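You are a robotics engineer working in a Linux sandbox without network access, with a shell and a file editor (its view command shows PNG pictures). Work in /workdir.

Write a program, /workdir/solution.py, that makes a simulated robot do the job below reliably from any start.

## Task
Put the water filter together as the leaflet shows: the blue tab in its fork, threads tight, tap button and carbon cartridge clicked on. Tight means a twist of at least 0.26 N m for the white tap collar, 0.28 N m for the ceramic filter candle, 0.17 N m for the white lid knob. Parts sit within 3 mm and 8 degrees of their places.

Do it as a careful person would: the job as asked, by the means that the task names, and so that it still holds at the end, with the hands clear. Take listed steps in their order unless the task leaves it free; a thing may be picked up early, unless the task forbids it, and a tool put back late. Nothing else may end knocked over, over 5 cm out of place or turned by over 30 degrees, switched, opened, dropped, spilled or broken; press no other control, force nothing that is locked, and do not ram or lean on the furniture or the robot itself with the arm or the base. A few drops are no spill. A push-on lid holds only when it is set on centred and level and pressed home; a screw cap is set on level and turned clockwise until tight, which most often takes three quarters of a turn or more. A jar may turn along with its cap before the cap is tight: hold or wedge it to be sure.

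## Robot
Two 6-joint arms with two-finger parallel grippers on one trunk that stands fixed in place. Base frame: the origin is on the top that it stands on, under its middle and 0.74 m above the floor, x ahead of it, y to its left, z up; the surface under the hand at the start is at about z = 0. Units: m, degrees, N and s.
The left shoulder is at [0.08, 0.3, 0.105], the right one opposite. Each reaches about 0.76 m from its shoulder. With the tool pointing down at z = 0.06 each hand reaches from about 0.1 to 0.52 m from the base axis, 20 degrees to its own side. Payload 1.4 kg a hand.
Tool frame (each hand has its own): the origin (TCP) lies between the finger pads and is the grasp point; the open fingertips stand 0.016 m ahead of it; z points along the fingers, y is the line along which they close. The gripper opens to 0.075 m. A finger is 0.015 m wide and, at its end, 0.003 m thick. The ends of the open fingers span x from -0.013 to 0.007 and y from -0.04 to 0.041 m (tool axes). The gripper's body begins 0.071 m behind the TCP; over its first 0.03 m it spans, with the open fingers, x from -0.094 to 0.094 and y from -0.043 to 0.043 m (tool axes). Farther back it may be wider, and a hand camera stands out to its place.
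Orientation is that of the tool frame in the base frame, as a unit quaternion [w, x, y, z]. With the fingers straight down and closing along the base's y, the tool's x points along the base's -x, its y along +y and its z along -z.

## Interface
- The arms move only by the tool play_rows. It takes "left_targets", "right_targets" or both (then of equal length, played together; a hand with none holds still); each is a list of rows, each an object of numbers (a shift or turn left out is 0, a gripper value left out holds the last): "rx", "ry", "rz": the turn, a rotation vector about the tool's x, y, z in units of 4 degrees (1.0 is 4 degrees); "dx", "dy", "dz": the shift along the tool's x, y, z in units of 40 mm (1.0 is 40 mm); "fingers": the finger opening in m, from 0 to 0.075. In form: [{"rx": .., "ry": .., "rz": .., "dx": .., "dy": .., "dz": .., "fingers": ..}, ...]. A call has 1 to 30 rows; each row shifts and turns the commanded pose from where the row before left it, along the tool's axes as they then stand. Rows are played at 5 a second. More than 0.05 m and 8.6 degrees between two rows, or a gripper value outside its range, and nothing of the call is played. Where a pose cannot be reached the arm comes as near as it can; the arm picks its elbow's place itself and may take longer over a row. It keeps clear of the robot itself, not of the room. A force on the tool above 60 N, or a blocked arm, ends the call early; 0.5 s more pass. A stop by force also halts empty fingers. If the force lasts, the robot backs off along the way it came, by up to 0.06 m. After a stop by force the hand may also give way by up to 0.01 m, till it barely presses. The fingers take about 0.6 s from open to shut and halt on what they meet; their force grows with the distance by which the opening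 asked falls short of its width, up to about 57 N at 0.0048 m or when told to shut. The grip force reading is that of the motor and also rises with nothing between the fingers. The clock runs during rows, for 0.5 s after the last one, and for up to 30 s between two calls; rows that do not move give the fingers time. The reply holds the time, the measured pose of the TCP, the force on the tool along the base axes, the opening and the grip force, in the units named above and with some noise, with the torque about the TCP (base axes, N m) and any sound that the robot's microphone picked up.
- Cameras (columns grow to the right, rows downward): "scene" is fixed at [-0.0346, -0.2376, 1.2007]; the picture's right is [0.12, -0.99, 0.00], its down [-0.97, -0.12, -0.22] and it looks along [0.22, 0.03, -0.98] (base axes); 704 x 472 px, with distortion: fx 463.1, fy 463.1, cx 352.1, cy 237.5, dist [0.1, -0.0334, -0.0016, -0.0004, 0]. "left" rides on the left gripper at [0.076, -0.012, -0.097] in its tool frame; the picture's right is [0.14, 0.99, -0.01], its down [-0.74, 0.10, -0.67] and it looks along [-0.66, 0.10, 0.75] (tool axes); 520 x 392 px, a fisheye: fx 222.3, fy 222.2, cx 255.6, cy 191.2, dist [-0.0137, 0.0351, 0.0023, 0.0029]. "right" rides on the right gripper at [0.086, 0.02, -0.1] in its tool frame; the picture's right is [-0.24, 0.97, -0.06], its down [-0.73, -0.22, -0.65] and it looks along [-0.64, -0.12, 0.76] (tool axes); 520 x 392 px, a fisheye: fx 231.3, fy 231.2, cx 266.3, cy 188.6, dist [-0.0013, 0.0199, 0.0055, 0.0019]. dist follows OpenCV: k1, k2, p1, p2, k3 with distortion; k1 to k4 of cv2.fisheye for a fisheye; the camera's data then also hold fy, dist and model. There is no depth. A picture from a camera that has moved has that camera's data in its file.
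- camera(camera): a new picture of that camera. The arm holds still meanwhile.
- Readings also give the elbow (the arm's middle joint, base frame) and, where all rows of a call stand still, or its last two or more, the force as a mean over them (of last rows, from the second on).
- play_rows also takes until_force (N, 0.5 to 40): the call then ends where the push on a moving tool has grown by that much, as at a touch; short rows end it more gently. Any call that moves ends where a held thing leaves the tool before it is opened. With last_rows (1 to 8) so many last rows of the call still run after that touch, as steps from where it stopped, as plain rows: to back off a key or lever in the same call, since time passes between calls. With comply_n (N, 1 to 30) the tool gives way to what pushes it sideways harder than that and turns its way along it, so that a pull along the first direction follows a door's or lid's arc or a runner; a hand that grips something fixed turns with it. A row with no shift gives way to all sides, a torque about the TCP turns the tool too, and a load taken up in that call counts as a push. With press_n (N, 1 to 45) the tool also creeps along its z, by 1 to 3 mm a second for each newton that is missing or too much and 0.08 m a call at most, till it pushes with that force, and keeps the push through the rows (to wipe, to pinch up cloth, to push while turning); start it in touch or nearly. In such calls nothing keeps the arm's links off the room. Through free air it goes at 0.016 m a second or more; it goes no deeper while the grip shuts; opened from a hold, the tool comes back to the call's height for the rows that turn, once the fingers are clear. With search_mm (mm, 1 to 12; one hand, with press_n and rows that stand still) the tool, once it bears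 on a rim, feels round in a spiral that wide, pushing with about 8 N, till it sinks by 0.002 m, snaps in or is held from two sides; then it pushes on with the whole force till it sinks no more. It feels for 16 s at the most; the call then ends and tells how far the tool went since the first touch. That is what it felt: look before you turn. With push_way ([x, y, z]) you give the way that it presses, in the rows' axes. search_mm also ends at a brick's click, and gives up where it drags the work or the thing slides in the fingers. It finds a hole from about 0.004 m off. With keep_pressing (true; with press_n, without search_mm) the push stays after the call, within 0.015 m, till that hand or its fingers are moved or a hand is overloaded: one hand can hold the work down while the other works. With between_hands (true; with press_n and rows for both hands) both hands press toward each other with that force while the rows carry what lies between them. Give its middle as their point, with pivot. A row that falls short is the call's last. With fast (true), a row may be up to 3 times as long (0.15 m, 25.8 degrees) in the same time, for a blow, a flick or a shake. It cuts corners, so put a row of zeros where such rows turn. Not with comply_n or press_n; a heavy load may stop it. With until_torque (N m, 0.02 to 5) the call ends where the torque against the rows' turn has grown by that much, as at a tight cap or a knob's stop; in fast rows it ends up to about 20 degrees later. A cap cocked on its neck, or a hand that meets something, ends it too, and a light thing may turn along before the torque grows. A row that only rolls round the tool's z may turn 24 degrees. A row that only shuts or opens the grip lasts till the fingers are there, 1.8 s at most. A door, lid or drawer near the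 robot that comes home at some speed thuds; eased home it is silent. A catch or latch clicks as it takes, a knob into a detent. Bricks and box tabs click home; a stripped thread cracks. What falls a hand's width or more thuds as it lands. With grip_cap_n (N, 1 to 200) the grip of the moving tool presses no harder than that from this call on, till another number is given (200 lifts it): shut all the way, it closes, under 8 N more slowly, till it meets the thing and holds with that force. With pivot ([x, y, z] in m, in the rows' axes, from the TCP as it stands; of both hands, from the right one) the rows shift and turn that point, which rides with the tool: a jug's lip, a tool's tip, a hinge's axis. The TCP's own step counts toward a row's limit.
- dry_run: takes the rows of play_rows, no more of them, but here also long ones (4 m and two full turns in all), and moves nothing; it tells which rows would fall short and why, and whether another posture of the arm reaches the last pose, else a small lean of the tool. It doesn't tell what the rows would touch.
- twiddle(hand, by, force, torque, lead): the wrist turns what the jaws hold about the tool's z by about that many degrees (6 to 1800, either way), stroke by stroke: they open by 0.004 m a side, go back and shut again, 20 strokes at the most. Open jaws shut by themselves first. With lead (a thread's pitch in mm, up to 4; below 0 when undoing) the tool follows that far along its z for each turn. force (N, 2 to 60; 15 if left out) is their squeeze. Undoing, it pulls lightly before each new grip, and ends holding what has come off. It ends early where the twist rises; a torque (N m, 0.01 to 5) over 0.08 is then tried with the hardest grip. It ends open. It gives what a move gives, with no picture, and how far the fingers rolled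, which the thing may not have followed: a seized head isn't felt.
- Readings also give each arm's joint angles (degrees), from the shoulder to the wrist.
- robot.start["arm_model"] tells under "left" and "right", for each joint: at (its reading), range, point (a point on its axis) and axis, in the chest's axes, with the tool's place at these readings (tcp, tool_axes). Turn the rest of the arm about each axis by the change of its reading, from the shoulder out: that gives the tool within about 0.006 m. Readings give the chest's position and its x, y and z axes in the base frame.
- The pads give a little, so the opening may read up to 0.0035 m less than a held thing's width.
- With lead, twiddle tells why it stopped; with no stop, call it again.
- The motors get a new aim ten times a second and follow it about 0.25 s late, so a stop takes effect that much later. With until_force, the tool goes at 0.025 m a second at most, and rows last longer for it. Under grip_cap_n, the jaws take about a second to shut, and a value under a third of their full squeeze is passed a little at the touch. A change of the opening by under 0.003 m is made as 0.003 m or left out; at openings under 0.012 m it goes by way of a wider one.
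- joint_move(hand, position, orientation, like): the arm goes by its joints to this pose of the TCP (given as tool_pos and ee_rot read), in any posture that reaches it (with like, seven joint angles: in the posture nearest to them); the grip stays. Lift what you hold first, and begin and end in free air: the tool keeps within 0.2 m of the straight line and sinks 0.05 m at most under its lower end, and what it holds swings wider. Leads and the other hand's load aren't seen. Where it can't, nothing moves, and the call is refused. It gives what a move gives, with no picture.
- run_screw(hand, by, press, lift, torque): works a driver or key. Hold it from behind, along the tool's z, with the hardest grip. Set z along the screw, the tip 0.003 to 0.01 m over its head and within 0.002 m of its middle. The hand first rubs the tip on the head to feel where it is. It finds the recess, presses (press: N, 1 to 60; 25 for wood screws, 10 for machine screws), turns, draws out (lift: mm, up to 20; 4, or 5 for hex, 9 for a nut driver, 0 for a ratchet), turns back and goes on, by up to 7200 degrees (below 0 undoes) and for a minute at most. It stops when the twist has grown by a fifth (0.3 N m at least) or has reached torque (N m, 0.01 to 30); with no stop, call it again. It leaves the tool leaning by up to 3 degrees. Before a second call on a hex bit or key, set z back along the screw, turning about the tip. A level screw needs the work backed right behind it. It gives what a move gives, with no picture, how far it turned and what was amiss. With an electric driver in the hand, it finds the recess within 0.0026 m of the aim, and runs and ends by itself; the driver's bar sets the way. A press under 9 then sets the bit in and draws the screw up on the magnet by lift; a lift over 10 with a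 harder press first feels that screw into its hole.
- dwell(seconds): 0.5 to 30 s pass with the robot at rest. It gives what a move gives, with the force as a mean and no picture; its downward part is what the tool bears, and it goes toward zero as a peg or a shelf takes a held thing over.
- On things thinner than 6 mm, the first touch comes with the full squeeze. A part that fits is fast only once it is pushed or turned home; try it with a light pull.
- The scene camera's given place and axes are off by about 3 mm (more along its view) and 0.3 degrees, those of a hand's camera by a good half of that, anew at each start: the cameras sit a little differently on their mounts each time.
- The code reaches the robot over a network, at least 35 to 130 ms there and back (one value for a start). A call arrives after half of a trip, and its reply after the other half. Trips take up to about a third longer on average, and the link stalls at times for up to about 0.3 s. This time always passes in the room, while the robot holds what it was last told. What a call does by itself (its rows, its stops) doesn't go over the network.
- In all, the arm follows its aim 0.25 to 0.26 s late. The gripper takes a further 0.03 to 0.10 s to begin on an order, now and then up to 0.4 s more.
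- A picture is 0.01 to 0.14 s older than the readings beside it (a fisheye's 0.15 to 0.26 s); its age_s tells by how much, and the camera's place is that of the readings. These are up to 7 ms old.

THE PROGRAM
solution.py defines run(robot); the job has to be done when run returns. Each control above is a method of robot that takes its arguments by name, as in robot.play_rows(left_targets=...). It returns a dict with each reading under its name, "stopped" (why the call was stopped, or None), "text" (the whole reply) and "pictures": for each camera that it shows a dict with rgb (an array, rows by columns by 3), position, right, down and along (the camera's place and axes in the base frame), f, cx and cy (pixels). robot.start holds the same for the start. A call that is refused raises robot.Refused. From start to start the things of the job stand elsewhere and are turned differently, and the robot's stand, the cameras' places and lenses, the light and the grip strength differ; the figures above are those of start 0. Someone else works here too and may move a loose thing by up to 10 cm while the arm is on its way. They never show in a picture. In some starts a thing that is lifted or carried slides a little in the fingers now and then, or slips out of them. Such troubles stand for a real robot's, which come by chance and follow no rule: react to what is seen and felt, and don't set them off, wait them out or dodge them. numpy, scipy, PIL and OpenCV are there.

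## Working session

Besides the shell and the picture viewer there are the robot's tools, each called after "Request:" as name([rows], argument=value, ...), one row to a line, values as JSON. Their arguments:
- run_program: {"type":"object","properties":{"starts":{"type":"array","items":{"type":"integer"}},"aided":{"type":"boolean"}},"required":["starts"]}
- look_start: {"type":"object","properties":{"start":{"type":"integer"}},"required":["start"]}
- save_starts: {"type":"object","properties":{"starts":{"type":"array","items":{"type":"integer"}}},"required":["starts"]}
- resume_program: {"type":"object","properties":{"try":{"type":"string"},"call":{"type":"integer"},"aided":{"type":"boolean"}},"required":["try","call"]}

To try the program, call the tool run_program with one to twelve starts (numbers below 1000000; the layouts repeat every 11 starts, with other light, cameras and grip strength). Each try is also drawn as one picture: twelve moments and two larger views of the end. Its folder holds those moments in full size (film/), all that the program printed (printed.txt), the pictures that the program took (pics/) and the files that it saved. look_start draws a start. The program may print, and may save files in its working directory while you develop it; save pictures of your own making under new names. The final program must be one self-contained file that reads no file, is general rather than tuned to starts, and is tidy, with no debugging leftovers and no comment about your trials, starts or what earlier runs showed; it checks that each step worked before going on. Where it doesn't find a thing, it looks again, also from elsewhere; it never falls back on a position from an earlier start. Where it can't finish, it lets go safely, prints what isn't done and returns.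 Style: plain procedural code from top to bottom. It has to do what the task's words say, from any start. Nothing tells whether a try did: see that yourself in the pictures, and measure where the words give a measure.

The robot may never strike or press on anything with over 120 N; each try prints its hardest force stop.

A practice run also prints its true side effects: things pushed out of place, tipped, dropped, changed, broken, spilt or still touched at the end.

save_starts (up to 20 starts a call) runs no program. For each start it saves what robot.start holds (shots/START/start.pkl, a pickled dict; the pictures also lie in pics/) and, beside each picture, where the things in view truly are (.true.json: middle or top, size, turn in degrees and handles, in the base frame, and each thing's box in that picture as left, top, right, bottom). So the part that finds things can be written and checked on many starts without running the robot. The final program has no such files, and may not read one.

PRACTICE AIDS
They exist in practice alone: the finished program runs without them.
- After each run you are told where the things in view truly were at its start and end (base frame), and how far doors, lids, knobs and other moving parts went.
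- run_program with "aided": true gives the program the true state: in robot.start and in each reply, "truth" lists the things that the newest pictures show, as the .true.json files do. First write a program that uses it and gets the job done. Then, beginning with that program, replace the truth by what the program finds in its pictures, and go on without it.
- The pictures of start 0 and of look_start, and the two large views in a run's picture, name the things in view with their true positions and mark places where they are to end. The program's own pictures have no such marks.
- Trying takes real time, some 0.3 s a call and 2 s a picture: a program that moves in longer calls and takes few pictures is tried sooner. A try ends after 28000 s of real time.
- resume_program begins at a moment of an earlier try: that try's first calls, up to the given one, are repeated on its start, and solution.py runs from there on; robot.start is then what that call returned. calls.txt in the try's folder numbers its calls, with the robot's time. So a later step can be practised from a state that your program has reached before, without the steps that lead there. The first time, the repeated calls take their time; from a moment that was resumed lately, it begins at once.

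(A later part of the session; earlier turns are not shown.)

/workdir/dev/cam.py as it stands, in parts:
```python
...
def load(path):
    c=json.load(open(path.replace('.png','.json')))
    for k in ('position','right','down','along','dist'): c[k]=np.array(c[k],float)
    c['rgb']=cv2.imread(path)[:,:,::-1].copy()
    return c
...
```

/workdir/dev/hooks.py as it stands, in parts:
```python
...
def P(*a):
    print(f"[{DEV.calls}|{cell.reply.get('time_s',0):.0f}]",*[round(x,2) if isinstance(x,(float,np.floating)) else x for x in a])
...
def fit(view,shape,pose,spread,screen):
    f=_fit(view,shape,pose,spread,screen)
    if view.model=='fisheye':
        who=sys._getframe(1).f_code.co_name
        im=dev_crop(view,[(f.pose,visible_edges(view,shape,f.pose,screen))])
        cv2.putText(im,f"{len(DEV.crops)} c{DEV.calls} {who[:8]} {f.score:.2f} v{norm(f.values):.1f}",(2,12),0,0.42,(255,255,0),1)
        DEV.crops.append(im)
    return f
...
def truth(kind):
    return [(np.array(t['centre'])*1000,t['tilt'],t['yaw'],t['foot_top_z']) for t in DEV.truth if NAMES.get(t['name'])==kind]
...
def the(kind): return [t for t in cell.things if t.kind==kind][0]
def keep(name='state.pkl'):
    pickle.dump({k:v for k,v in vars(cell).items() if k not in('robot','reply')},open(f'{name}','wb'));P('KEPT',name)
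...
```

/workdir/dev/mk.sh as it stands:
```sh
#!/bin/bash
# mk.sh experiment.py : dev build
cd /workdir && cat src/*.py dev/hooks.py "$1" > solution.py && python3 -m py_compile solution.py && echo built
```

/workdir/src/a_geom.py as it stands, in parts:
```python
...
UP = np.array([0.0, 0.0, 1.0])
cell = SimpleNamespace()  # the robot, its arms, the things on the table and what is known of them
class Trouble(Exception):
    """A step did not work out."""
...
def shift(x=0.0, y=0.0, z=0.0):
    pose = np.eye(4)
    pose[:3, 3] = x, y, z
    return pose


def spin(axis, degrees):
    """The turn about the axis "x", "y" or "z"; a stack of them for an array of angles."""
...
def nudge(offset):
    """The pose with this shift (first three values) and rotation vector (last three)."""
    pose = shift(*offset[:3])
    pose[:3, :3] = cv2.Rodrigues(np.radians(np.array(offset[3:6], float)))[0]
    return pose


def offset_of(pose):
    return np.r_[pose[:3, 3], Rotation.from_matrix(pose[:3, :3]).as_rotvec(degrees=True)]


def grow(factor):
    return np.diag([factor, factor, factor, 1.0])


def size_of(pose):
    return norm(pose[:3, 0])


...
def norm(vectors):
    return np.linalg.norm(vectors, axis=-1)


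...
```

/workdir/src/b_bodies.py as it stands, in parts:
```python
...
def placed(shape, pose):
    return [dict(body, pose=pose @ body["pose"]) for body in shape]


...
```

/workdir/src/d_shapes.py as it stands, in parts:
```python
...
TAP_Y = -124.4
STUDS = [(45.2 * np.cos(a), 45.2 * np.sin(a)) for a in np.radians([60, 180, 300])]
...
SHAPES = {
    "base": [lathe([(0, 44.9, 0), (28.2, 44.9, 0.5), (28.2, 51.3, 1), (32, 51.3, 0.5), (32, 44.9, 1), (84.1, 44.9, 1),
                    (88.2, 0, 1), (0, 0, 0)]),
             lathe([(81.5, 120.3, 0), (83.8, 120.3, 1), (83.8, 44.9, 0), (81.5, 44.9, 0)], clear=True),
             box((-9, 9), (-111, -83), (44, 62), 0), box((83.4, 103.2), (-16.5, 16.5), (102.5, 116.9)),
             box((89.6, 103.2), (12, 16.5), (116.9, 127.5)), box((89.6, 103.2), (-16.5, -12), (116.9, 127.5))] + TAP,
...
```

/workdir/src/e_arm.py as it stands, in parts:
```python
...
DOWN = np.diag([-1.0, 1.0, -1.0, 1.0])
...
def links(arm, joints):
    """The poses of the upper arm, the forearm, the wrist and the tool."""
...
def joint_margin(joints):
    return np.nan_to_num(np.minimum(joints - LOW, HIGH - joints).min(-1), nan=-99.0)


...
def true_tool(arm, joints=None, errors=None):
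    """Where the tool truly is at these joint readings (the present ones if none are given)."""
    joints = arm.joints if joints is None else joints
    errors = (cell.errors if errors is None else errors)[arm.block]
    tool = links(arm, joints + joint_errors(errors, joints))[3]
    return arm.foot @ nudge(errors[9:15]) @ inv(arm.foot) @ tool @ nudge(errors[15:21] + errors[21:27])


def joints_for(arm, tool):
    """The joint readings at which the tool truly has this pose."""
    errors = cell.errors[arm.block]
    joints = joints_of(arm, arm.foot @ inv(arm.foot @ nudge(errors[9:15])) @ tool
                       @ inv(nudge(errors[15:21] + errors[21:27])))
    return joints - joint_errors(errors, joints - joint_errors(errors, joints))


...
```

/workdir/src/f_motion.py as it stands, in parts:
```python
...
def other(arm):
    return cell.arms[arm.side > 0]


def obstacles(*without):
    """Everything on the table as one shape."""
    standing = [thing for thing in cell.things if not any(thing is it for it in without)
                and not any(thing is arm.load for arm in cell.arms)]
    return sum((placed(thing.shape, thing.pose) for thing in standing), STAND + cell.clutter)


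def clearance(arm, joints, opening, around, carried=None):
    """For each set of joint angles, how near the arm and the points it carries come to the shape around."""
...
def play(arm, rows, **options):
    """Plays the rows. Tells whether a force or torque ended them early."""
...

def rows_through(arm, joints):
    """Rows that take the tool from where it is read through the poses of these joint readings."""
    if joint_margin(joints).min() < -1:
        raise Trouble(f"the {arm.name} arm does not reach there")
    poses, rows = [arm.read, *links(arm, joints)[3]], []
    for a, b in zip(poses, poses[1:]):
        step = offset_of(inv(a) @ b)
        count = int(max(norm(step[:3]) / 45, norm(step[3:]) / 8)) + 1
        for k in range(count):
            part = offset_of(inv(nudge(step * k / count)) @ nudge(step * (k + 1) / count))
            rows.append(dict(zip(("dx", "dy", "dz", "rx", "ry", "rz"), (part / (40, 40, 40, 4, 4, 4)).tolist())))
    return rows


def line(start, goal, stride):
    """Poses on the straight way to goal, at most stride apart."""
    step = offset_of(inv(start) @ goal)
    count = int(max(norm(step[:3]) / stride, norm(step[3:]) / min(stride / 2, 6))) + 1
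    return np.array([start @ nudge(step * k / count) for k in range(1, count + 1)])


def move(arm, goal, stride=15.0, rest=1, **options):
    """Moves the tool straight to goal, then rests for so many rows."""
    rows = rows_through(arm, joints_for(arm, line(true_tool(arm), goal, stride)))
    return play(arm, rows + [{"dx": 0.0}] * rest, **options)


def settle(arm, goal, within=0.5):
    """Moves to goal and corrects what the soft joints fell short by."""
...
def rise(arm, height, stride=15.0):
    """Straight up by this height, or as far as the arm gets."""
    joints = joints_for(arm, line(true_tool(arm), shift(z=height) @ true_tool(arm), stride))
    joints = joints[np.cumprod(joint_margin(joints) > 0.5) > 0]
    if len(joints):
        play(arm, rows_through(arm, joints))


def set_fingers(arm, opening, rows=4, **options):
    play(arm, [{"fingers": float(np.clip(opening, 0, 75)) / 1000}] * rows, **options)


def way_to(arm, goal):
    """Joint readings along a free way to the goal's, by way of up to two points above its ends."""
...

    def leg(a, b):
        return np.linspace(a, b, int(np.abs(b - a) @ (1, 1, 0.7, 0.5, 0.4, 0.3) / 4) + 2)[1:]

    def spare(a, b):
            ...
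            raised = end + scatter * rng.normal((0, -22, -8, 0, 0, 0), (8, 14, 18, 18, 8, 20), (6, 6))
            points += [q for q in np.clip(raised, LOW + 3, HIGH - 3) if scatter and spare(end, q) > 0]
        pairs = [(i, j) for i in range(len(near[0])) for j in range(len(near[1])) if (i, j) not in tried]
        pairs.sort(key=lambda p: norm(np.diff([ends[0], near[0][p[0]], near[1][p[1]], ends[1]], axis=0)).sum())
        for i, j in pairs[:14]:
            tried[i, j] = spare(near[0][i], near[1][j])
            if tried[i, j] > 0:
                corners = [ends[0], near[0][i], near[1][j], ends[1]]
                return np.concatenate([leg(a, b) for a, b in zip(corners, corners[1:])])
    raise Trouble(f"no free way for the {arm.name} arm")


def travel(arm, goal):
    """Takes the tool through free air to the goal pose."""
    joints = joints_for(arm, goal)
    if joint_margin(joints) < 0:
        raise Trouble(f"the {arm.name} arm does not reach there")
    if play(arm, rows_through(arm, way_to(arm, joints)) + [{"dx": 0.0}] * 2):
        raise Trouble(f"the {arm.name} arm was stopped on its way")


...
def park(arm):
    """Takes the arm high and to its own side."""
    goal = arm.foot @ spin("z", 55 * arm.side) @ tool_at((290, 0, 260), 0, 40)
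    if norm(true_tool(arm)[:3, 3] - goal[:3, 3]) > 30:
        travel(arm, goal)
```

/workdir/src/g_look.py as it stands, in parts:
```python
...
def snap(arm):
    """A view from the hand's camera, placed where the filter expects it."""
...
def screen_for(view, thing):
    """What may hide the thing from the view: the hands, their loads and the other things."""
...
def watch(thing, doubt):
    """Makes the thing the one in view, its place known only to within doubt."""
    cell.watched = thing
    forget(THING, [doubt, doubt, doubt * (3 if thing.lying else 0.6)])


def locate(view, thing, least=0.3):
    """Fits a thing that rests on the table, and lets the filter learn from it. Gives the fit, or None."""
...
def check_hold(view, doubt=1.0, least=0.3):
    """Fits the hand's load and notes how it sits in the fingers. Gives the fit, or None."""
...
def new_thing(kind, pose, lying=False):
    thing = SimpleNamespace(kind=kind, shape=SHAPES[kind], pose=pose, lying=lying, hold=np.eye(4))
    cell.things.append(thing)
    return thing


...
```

View /workdir/runs/009_start6/fits00.jpg

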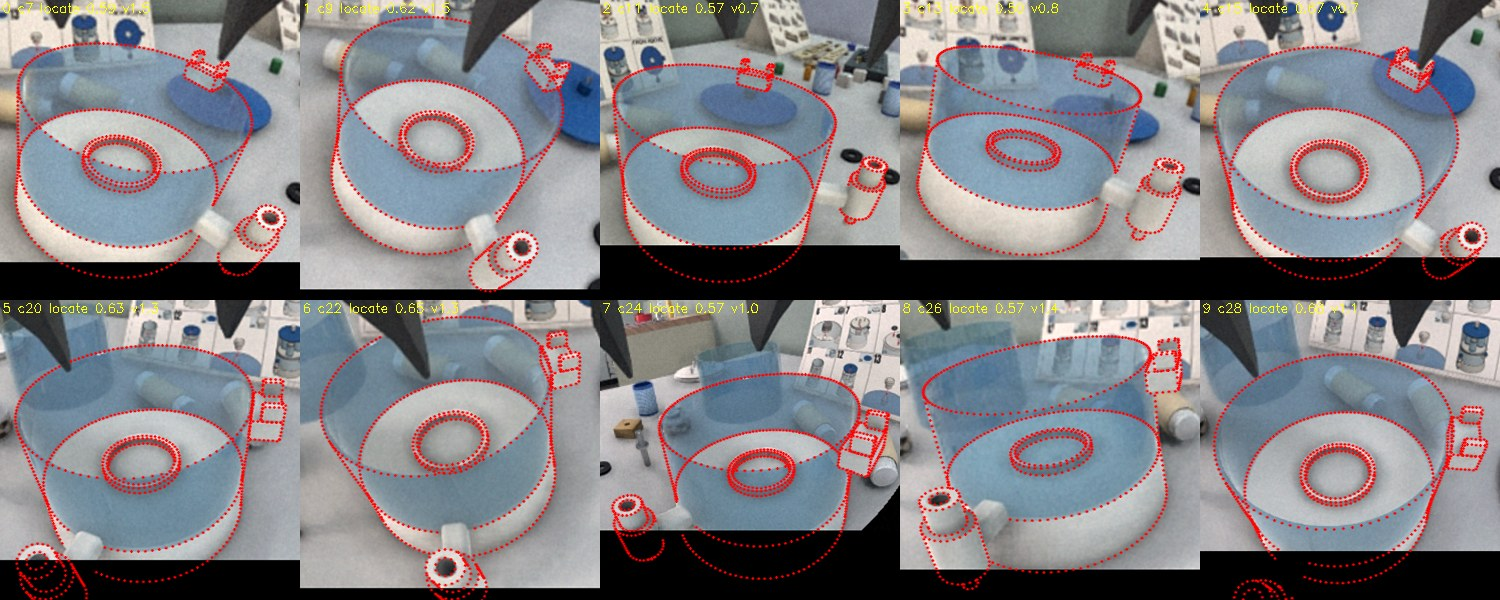

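```bash
cd /workdir && python3 - <<'EOF'
p='/workdir/src/f_motion.py';s=open(p).read()
a=s.index('def rows_through');b=s.index('def line(')
s=s[:a]+'''def rows_through(arm, joints, brisk=False):
    """Rows from the tool's reading through the poses of these joint readings; brisk ones skip some."""
    if joint_margin(joints).min() < -1:
        raise Trouble(f"the {arm.name} arm does not reach there")

    def length(a, b):
        step = offset_of(inv(a) @ b)
        return max(norm(step[:3]) / 47, norm(step[3:]) / 8.3)

    poses, here, rows = links(arm, joints)[3], arm.read, []
    for i, pose in enumerate(poses):
        if brisk and i + 1 < len(poses) and length(here, poses[i + 1]) < 1:
            continue
        step, count = offset_of(inv(here) @ pose), int(length(here, pose)) + 1
        for k in range(count):
            part = offset_of(inv(nudge(step * k / count)) @ nudge(step * (k + 1) / count))
            rows.append(dict(zip(("dx", "dy", "dz", "rx", "ry", "rz"), (part / (40, 40, 40, 4, 4, 4)).tolist())))
        here = pose
    return rows


'''+s[b:]
s=s.replace('''    def leg(a, b):
        return np.linspace(a, b, int(np.abs(b - a) @ (1, 1, 0.7, 0.5, 0.4, 0.3) / 4) + 2)[1:]
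''','''    def leg(a, b, stride=4):
        return np.linspace(a, b, int(np.abs(b - a) @ (1, 1, 0.7, 0.5, 0.4, 0.3) / stride) + 2)[1:]
''').replace('[leg(a, b) for a, b in zip(corners','[leg(a, b, 1) for a, b in zip(corners')
s=s.replace('''def travel(arm, goal):
    """Takes the tool through free air to the goal pose."""''','''def travel(arm, goal, opening=None):
    """Takes the tool through free air to the goal pose; an empty hand takes on this opening there."""''')
s=s.replace('''    if play(arm, rows_through(arm, way_to(arm, joints)) + [{"dx": 0.0}] * 2):''','''    rest = {"dx": 0.0} if opening is None else {"fingers": min(opening, 75) / 1000}
    if play(arm, rows_through(arm, way_to(arm, joints), brisk=True) + [rest] * 2):''')
open(p,'w').write(s)
EOF
cat > src/i_plan.py <<'EOF'


# ---------------------------------------------------------------- choosing an arm and a grasp

def part(seat, rim, height, depth, width, tilts, squeeze, aside=0.0):
    """seat: its height in the filter; rim: the height it has to clear on its way down. The fingers pinch it at
    this height, depth beyond the tool's point, with one of the tilts (the first is best) and this squeeze."""
    return SimpleNamespace(seat=seat, rim=rim, height=height, depth=depth, width=width, tilts=tilts,
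                           squeeze=squeeze, aside=aside)


PARTS = {
    "seal": part(71.5, 88.7, 3.4, 13, 29.8, (20, 10, 30, 40), 5),
    "spindle": part(53.2, 88.7, 50, 8, 9.6, (20, 10, 30, 40, 50), 25),
    "collar": part(76.1, 113.4, 11, 10, 31.6, (20, 10, 30, 40), 40),
    "button": part(103, 113.4, 8, 10, 26.8, (20, 10, 30, 40), 40),
    "mineral": part(44.9, 51.3, 36, 11, 24.8, (10, 0, 20, 30), 30),
    "carbon": part(75.5, 84.2, 18, 7, 53.6, (10, 0, 20, 30), 40),
    "deck": part(112.9, 120.3, 33, 6, 16.8, (30, 20, 40, 50, 60), 57),
    "washer": part(131.3, 150.6, 3.4, 13, 33.6, (25, 15, 35, 45), 8),
    "candle": part(135.8, 150.6, 55, 4, 37.4, (62, 70), 40),
    "sleeve": part(131.3, 228.6, 55, 6, 45.8, (45, 55, 65), 8),
    "tank": part(125.2, 228.6, 107, 7, 2.1, (55, 45, 65), 57, 82.3),
    "lid": part(234.7, 241.6, 29, 10, 23, (40, 30, 50, 60), 57),
    "knob": part(269.8, 281.2, 21, 8, 34.6, (45, 35, 55), 40),
}
SCREWED = ("collar", "candle", "knob")
TURNS = np.arange(-180.0, 180.0, 10.0)
HOVER = 36.0  # the hand looks at a thing from this far above its grasp


def grasp_of(kind, pose, turn, tilt, way):
    """The tool pose for this grasp; a stack of them for an array of turns. way is 1 or -1: the tank's side."""
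    spec = PARTS[kind]
    pinch = pose @ spin("z", turn) @ shift(0, way * spec.aside, spec.height) @ grow(1 / size_of(pose))
    return pinch @ spin("y", -tilt) @ DOWN @ shift(-0.35 * spec.depth * min(tilt / 15, 1), 0, -spec.depth)


def open_width(kind, size):
    return min(PARTS[kind].width * size + 16, 75.0)


def merits(arm, tools, lifts, opening, around):
    """How good each tool pose is, reached from so far above; -inf where it does not do."""
    joints = np.array([joints_for(arm, shift(z=lift) @ tools) for lift in lifts])
    margin, gap = joint_margin(joints).min(0), np.full(len(tools), -99.0)
    able = margin > 2
    if able.any():
        gap[able] = clearance(arm, joints[:, able].reshape(-1, 6), opening, around).reshape(len(lifts), -1).min(0)
    merit = np.minimum(gap, 12) + 0.6 * np.minimum(margin, 14) - 0.025 * norm(joints[0, :, 4:] - (90, 0))
    return np.where(gap > 1.5, merit, -np.inf)


def stroke_merits(merit):
    """For each turn, how good the clockwise stroke that begins there is, and how far it can go."""
    following = np.minimum.accumulate([np.roll(merit, k) for k in range(13)])
    worth = following + 1.2 * np.arange(13)[:, None] - 12
    worth[:4] = -np.inf
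    return worth.max(0), 10.0 * worth.argmax(0)


def plans(thing, start, goal, fitted, lying=(False, False)):
    """The ways to take the thing from start to goal with one grasp, best first. fitted: goal is its seat."""
    spec, size, around, found = PARTS[thing.kind], size_of(start), obstacles(thing), []
    opening = open_width(thing.kind, size)
    top = (spec.rim - spec.seat) * size + 14 if fitted else HOVER
    for arm in cell.arms:
        for way in (1, -1) if spec.aside else (1,):
            for tilt in spec.tilts:
                turns = [np.zeros(1) if flat else TURNS for flat in lying]
                pick = merits(arm, grasp_of(thing.kind, start, turns[0], tilt, way), (0, HOVER), opening, around)
                if pick.max() == -np.inf:
                    continue
                put = merits(arm, grasp_of(thing.kind, goal, turns[1], tilt, way), (0, top / 2, top), opening, around)
                put, strokes = stroke_merits(put) if fitted and thing.kind in SCREWED else (put, np.zeros(len(put)))
                i, j = [np.minimum(pick, put).argmax()] * 2 if thing.kind == "deck" else (pick.argmax(), put.argmax())
                merit = min(pick[i], put[j]) + 0.2 * pick[i] + 0.5 * put[j] - 0.12 * abs(tilt - spec.tilts[0])
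                found.append(SimpleNamespace(arm=arm, way=way, tilt=tilt, pick=turns[0][i], put=turns[1][j],
                                             stroke=strokes[j], merit=merit))
    return sorted((plan for plan in found if plan.merit > -np.inf), key=lambda plan: -plan.merit)


def seat_of(kind, stud=0):
    """Where a part belongs, in the base's axes."""
    if kind in ("seal", "spindle", "collar", "button"):
        return shift(0, TAP_Y, PARTS[kind].seat)
    if kind in ("washer", "candle", "sleeve"):
        return shift(*STUDS[stud], PARTS[kind].seat)
    return shift(z=PARTS[kind].seat)
EOF
cat > src/j_hands.py <<'EOF'


# ---------------------------------------------------------------- picking up and putting in

def touch(arm, goal, force=3.0):
    """Moves slowly toward goal till the hand meets something. Gives how far above goal it ends."""
    move(arm, goal, stride=4, rest=0, until_force=force)
    return true_tool(arm)[2, 3] - goal[2, 3]


def pick(thing, plan):
    arm, spec = plan.arm, PARTS[thing.kind]

    def grasp():
        return grasp_of(thing.kind, thing.pose, plan.pick, plan.tilt, plan.way)

    park(other(arm))
    travel(arm, shift(z=HOVER) @ grasp(), open_width(thing.kind, size_of(thing.pose)))
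    watch(thing, 8)
    for _ in range(3):
        if not locate(snap(arm), thing):
            raise Trouble(f"the {thing.kind} is not where it was seen")
        off = norm(true_tool(arm)[:2, 3] - grasp()[:2, 3])
        settle(arm, shift(z=HOVER * 0.7) @ grasp(), 1.0)
        if off < 6:
            break
    touch(arm, grasp())
    settle(arm, grasp(), 0.7)
    thing.hold = inv(true_tool(arm)) @ thing.pose @ spin("z", plan.pick * (thing.kind != "deck"))
    set_fingers(arm, 0, 6, grip_cap_n=spec.squeeze)
    arm.load = thing
    rise(arm, HOVER)
EOF
cat > exp/e2.py <<'EOF'
def show(k,base=None):
    P('  truth',k,[(c.round(1),t,z) for c,t,y,z in truth(k)],'base',[(c,y) for c,t,y,z in truth('base')])
def align(arm,base,seat,turn,height):
    thing=arm.load
    goal=lambda: base.pose@seat@spin('z',turn)@inv(thing.hold)
    travel(arm,shift(z=height)@goal());watch(base,5)
    for k in range(3):
        v=snap(arm);f=locate(v,base);h0=thing.hold.copy();g=check_hold(v)
        e=offset_of(inv(true_tool(arm))@shift(z=height)@goal())
        P('align',f and f.score,g and g.score,'hold change',offset_of(inv(h0)@thing.hold),'err',e,'part',(true_tool(arm)@thing.hold)[:3,3]);show(thing.kind)
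        settle(arm,shift(z=height)@goal(),0.4)
        if norm(e[:3])<1.2: break
    return goal()
def experiment(robot):
    restore(robot,'/workdir/runs/009_start6/state.pkl');base=the('base')
    for kind in ('seal','spindle'):
        thing=the(kind);seat=seat_of(kind);spec=PARTS[kind]
        pl=plans(thing,thing.pose,base.pose@seat,True);P([(p.arm.name,p.tilt,p.pick,p.put,round(p.merit,1)) for p in pl[:3]]);plan=pl[0];arm=plan.arm
        pick(thing,plan);P('picked',arm.opening,cell.reply[arm.name+'_finger_force'],thing.pose[:3,3])
        goal=align(arm,base,seat,plan.put,spec.rim-spec.seat+12)
        P('off',offset_of(inv(true_tool(arm))@goal))
        left=touch(arm,shift(z=-4)@goal)-4;P('left',left,arm.force,(true_tool(arm)[:3,3]-goal[:3,3]));show(kind)
        if left>4:
            way=(true_tool(arm)[:3,:3].T@-UP).tolist()
            play(arm,[{'dx':0}]*5,press_n=4,search_mm=3,push_way=way);P('searched',(true_tool(arm)[:3,3]-goal[:3,3]),arm.force);show(kind)
        v=snap(arm);locate(v,base);check_hold(v)
        set_fingers(arm,arm.opening+12);arm.load=None;rise(arm,35)
        v=snap(arm);locate(v,base);f=fit(v,thing.shape,base.pose@seat,[.5,.5,4,2,2,0.01],screen_for(v,thing));P('seat',f.score,offset_of(inv(base.pose@seat)@f.pose));show(kind)
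        cell.things.remove(thing);base.shape=base.shape+placed(thing.shape,seat)
        keep(f'{kind}.pkl')
EOF
sed -i 's/thing = SimpleNamespace(kind=kind, shape/thing = SimpleNamespace(number=len(cell.things), kind=kind, shape/' src/g_look.py
python3 - <<'EOF'
import pickle
from types import SimpleNamespace
d=pickle.load(open('/workdir/runs/009_start6/state.pkl','rb'))
for i,t in enumerate(d['things']): t.__dict__={}.update() or t.__dict__ if False else None
EOF
cat >> dev/hooks.py <<'EOF'
_restore=restore
def restore(robot,path):
    _restore(robot,path)
    for i,t in enumerate(cell.things):
        old=dict(vars(t));vars(t).clear();vars(t).update(number=old.pop('number',i),**old)
        if t.kind!='base': t.shape=SHAPES[t.kind]
EOF
dev/mk.sh exp/e2.py
```

```text
builtTraceback (most recent call last):
  File "<stdin>", line 4, in <module>
AttributeError: readonly attribute
```

Request:
resume_program(try="009_start6", call=30, aided=true)

```text
start 6: the program ran to its end; ended at 205 s after 53 calls; force stops 0; side effects: none; picture: runs/010_start6/film.png
truly, at the start (base frame, m): filter base middle [0.341, -0.016, 0.061], turned -78.0 degrees; red tap seal middle [0.172, -0.004, 0.001], turned -61.0 degrees; tap spindle middle [0.271, 0.136, 0.028], turned -157.0 degrees; mineral stone cartridge middle [0.338, 0.214, 0.018], turned -98.0 degrees; candle deck middle [0.508, 0.499, 0.021], turned -87.0 degrees; black rubber washer middle [0.202, 0.152, 0.001], turned -155.0 degrees; blue mesh sleeve middle [0.308, 0.333, 0.032], turned -130.0 degrees; black rubber washer middle [0.263, -0.179, 0.001], turned 176.0 degrees; blue mesh sleeve middle [0.369, -0.424, 0.032], turned 19.0 degrees; black rubber washer middle [0.207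, -0.149, 0.001], turned -65.0 degrees; blue mesh sleeve middle [0.205, -0.398, 0.032], turned 137.0 degrees; clear upper tank middle [0.486, 0.231, 0.055], turned 175.0 degrees; blue filter lid middle [0.454, -0.236, 0.022], turned -30.0 degrees; white tap collar middle [0.354, 0.283, 0.009], turned -110.0 degrees; blue tap button middle [0.152, 0.076, 0.008], turned -144.0 degrees; black carbon cartridge middle [0.146, 0.404, 0.013], turned -171.0 degrees
truly, at the end (base frame, m): filter base middle [0.341, -0.016, 0.061], turned -78.0 degrees; red tap seal middle [0.244, -0.026, 0.089], turned -113.0 degrees; tap spindle middle [0.247, -0.029, 0.086], turned -177.0 degrees; mineral stone cartridge middle [0.338, 0.214, 0.018], turned -98.0 degrees; candle deck middle [0.508, 0.499, 0.021], turned -87.0 degrees; black rubber washer middle [0.202, 0.152, 0.001], turned -155.0 degrees; blue mesh sleeve middle [0.308, 0.333, 0.032], turned -130.0 degrees; black rubber washer middle [0.263, -0.179, 0.001], turned 176.0 degrees; blue mesh sleeve middle [0.369, -0.424, 0.032], turned 19.0 degrees; black rubber washer middle [0.207, -0.149, 0.001], turned -65.0 degrees; blue mesh sleeve middle [0.205, -0.398, 0.032], turned 137.0 degrees; clear upper tank middle [0.486, 0.231, 0.055], turned 175.0 degrees; blue filter lid middle [0.454, -0.236, 0.022], turned -30.0 degrees; white tap collar middle [0.354, 0.283, 0.009], turned -110.0 degrees; blue tap button middle [0.152, 0.076, 0.008], turned -144.0 degrees; black carbon cartridge middle [0.146, 0.404, 0.013], turned -171.0 degrees
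w lies on the row's line, as far along as the tool got
[21|128] left 18.48 [ 0.3  1.  -0.4] [ 0.8  0.9 18.5]
[21|128]   truth seal [(array([248., -26.,  89.]), 1, [0.086, 0.092])] base [(array([341., -16.,  61.]), -78.0)]
[22|145] searched [-0.8  1.6 17.3] [-0.4 -0.4  5.3]
[22|145]   truth seal [(array([248., -26.,  89.]), 1, [0.086, 0.092])] base [(array([341., -16.,  61.]), -78.0)]
[26|149] seat 0.61 [-0.8  0.1 15.   2.3  0.1  0. ]
[26|149]   truth seal [(array([244., -26.,  87.]), 16, [0.079, 0.095])] base [(array([341., -16.,  61.]), -78.0)]
[26|149] KEPT seal.pkl
[26|149] [('left', 20, np.float64(120.0), np.float64(20.0), np.float64(26.4)), ('right', 20, np.float64(-140.0), np.float64(130.0), np.float64(26.3)), ('left', 30, np.float64(120.0), np.float64(20.0), np.float64(24.8))]
[34|166] picked 8.1 37.9 [270.5 138.8   0.2]
[36|168] align 0.61 0.56 hold change [ 0.9  0.2 -0.9 -0.  -0.6 -0. ] err [-2.4  3.1  0.7 -0.   0.5 -0.1] part [243.1 -28.6  99. ]
[36|168]   truth spindle [(array([244., -31., 127.]), 0, [0.097, 0.156])] base [(array([341., -16.,  61.]), -78.0)]
[40|171] align 0.6 0.61 hold change [ 0.4  0.1 -0.4  0.1 -0.   0. ] err [ 1.  -1.1 -0.8 -0.2  0.1 -0.2] part [248.3 -29.   98.7]
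[40|171]   truth spindle [(array([249., -31., 127.]), 1, [0.097, 0.157])] base [(array([341., -16.,  61.]), -78.0)]
[44|174] align 0.61 0.62 hold change [ 0.2  0.1 -0.2  0.   0.1 -0. ] err [ 0.6 -0.7 -0.2  0.1 -0.1  0.1] part [247.3 -28.6  99.2]
[44|174]   truth spindle [(array([248., -30., 128.]), 1, [0.098, 0.157])] base [(array([341., -16.,  61.]), -78.0)]
[47|178] off [17.   0.2 44.8 -0.1  0.1  0.2]
[48|178]   >> stopped in row 3 (left hand): the force on the tool changed by as much as was asked; the commanded pose now lies on the row's line, as far along as the tool got | stopped in row 3 (left hand): the force on the tool changed by as much as was asked; the commanded pose now lies on the row's line, as far along as the tool got
[48|179] left 46.33 [-0.4  0.3 -0.7] [ 0.4 -0.6 46.3]
[48|179]   truth spindle [(array([247., -31., 126.]), 1, [0.097, 0.156])] base [(array([341., -16.,  61.]), -78.0)]
[49|201] searched [-0.2  0.4  5.1] [-0.6  0.4  4.5]
[49|201]   truth spindle [(array([247., -30.,  86.]), 1, [0.057, 0.116])] base [(array([341., -16.,  61.]), -78.0)]
[53|204] seat 0.63 [0.  0.1 4.7 0.3 0.2 0. ]
[53|204]   truth spindle [(array([247., -29.,  86.]), 1, [0.057, 0.116])] base [(array([341., -16.,  61.]), -78.0)]
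[53|204] KEPT spindle.pkl
real 148 cpu 5
```

```bash
cd /workdir && head -16 runs/010_start6/printed.txt | cut -c1-250; sed -n 28,90p runs/010_start6/calls.txt | tr '\n' ';'
```

```text
[0|98] [('right', 20, np.float64(130.0), np.float64(100.0), np.float64(27.3)), ('right', 30, np.float64(130.0), np.float64(120.0), np.float64(26.7)), ('left', 20, np.float64(-20.0), np.float64(80.0), np.float64(26.2))]
[8|114] picked 16.1 3.3 [171.3  -4.7   0.3]
[10|117] align 0.6 0.35 hold change [-0.6 -1.   0.5 -0.1  3.2  0.1] err [ 3.5  0.4  0.5 -0.1 -2.8 -0.3] part [248.5 -28.4 100.2]
[10|117]   truth seal [(array([250., -28., 101.]), 0, [0.099, 0.104])] base [(array([341., -16.,  61.]), -78.0)]
[14|121] align 0.56 0.35 hold change [-0.5 -0.9  0.6 -0.   2.1  0.1] err [-0.   1.5 -0.2 -0.5 -1.9 -0.1] part [246.1 -30.5  98.5]
[14|121]   truth seal [(array([248., -29.,  99.]), 3, [0.096, 0.103])] base [(array([341., -16.,  61.]), -78.0)]
[18|124] align 0.54 0.3 hold change [-0.  -0.1 -0.  -0.   0.1  0. ] err [ 1.2 -0.5  0.2 -0.   0.1 -0.2] part [246.5 -28.   99.3]
[18|124]   truth seal [(array([248., -26., 100.]), 5, [0.096, 0.104])] base [(array([341., -16.,  61.]), -78.0)]
[20|127] off [12.1  0.  26.6  0.  -0.1  0.3]
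[21|127]   >> stopped in row 5 (right hand): the force on the tool changed by as much as was asked; the commanded pose now lies on the row's line, as far along as the tool got | stopped in row 5 (right hand): the force on the tool changed by as much 
[21|128] left 18.48 [ 0.3  1.  -0.4] [ 0.8  0.9 18.5]
[21|128]   truth seal [(array([248., -26.,  89.]), 1, [0.086, 0.092])] base [(array([341., -16.,  61.]), -78.0)]
[22|145] searched [-0.8  1.6 17.3] [-0.4 -0.4  5.3]
[22|145]   truth seal [(array([248., -26.,  89.]), 1, [0.086, 0.092])] base [(array([341., -16.,  61.]), -78.0)]
[26|149] seat 0.61 [-0.8  0.1 15.   2.3  0.1  0. ]
[26|149]   truth seal [(array([244., -26.,  87.]), 16, [0.079, 0.095])] base [(array([341., -16.,  61.]), -78.0)]
28 88.5 s camera;29 95.4 s play_rows;30 98.5 s play_rows;31 103.7 s play_rows;32 103.8 s camera;33 105.0 s play_rows;34 106.0 s play_rows;35 108.0 s play_rows;36 109.0 s play_rows;37 113.0 s play_rows;38 114.2 s play_rows;39 117.4 s play_rows;40 117.5 s camera;41 118.9 s play_rows;42 119.9 s play_rows;43 120.9 s play_rows;44 121.0 s camera;45 122.3 s play_rows;46 123.3 s play_rows;47 124.3 s play_rows;48 124.4 s camera;49 125.8 s play_rows;50 126.8 s play_rows;51 128.4 s play_rows;52 145.4 s play_rows;53 145.5 s camera;54 147.4 s play_rows;55 148.6 s play_rows;56 148.7 s camera;57 153.1 s play_rows;58 157.3 s play_rows;59 157.4 s camera;60 158.6 s play_rows;61 160.6 s play_rows;62 161.6 s play_rows;63 164.3 s play_rows;64 165.5 s play_rows;65 167.6 s play_rows;66 167.7 s camera;67 169.1 s play_rows;68 170.1 s play_rows;69 171.1 s play_rows;70 171.2 s camera;71 172.5 s play_rows;72 173.5 s play_rows;73 174.5 s play_rows;74 174.6 s camera;75 176.0 s play_rows;76 177.1 s play_rows;77 178.1 s play_rows;78 179.3 s play_rows;79 201.1 s play_rows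;80 201.2 s camera;81 203.1 s play_rows;82 204.5 s play_rows;83 204.6 s camera;
```

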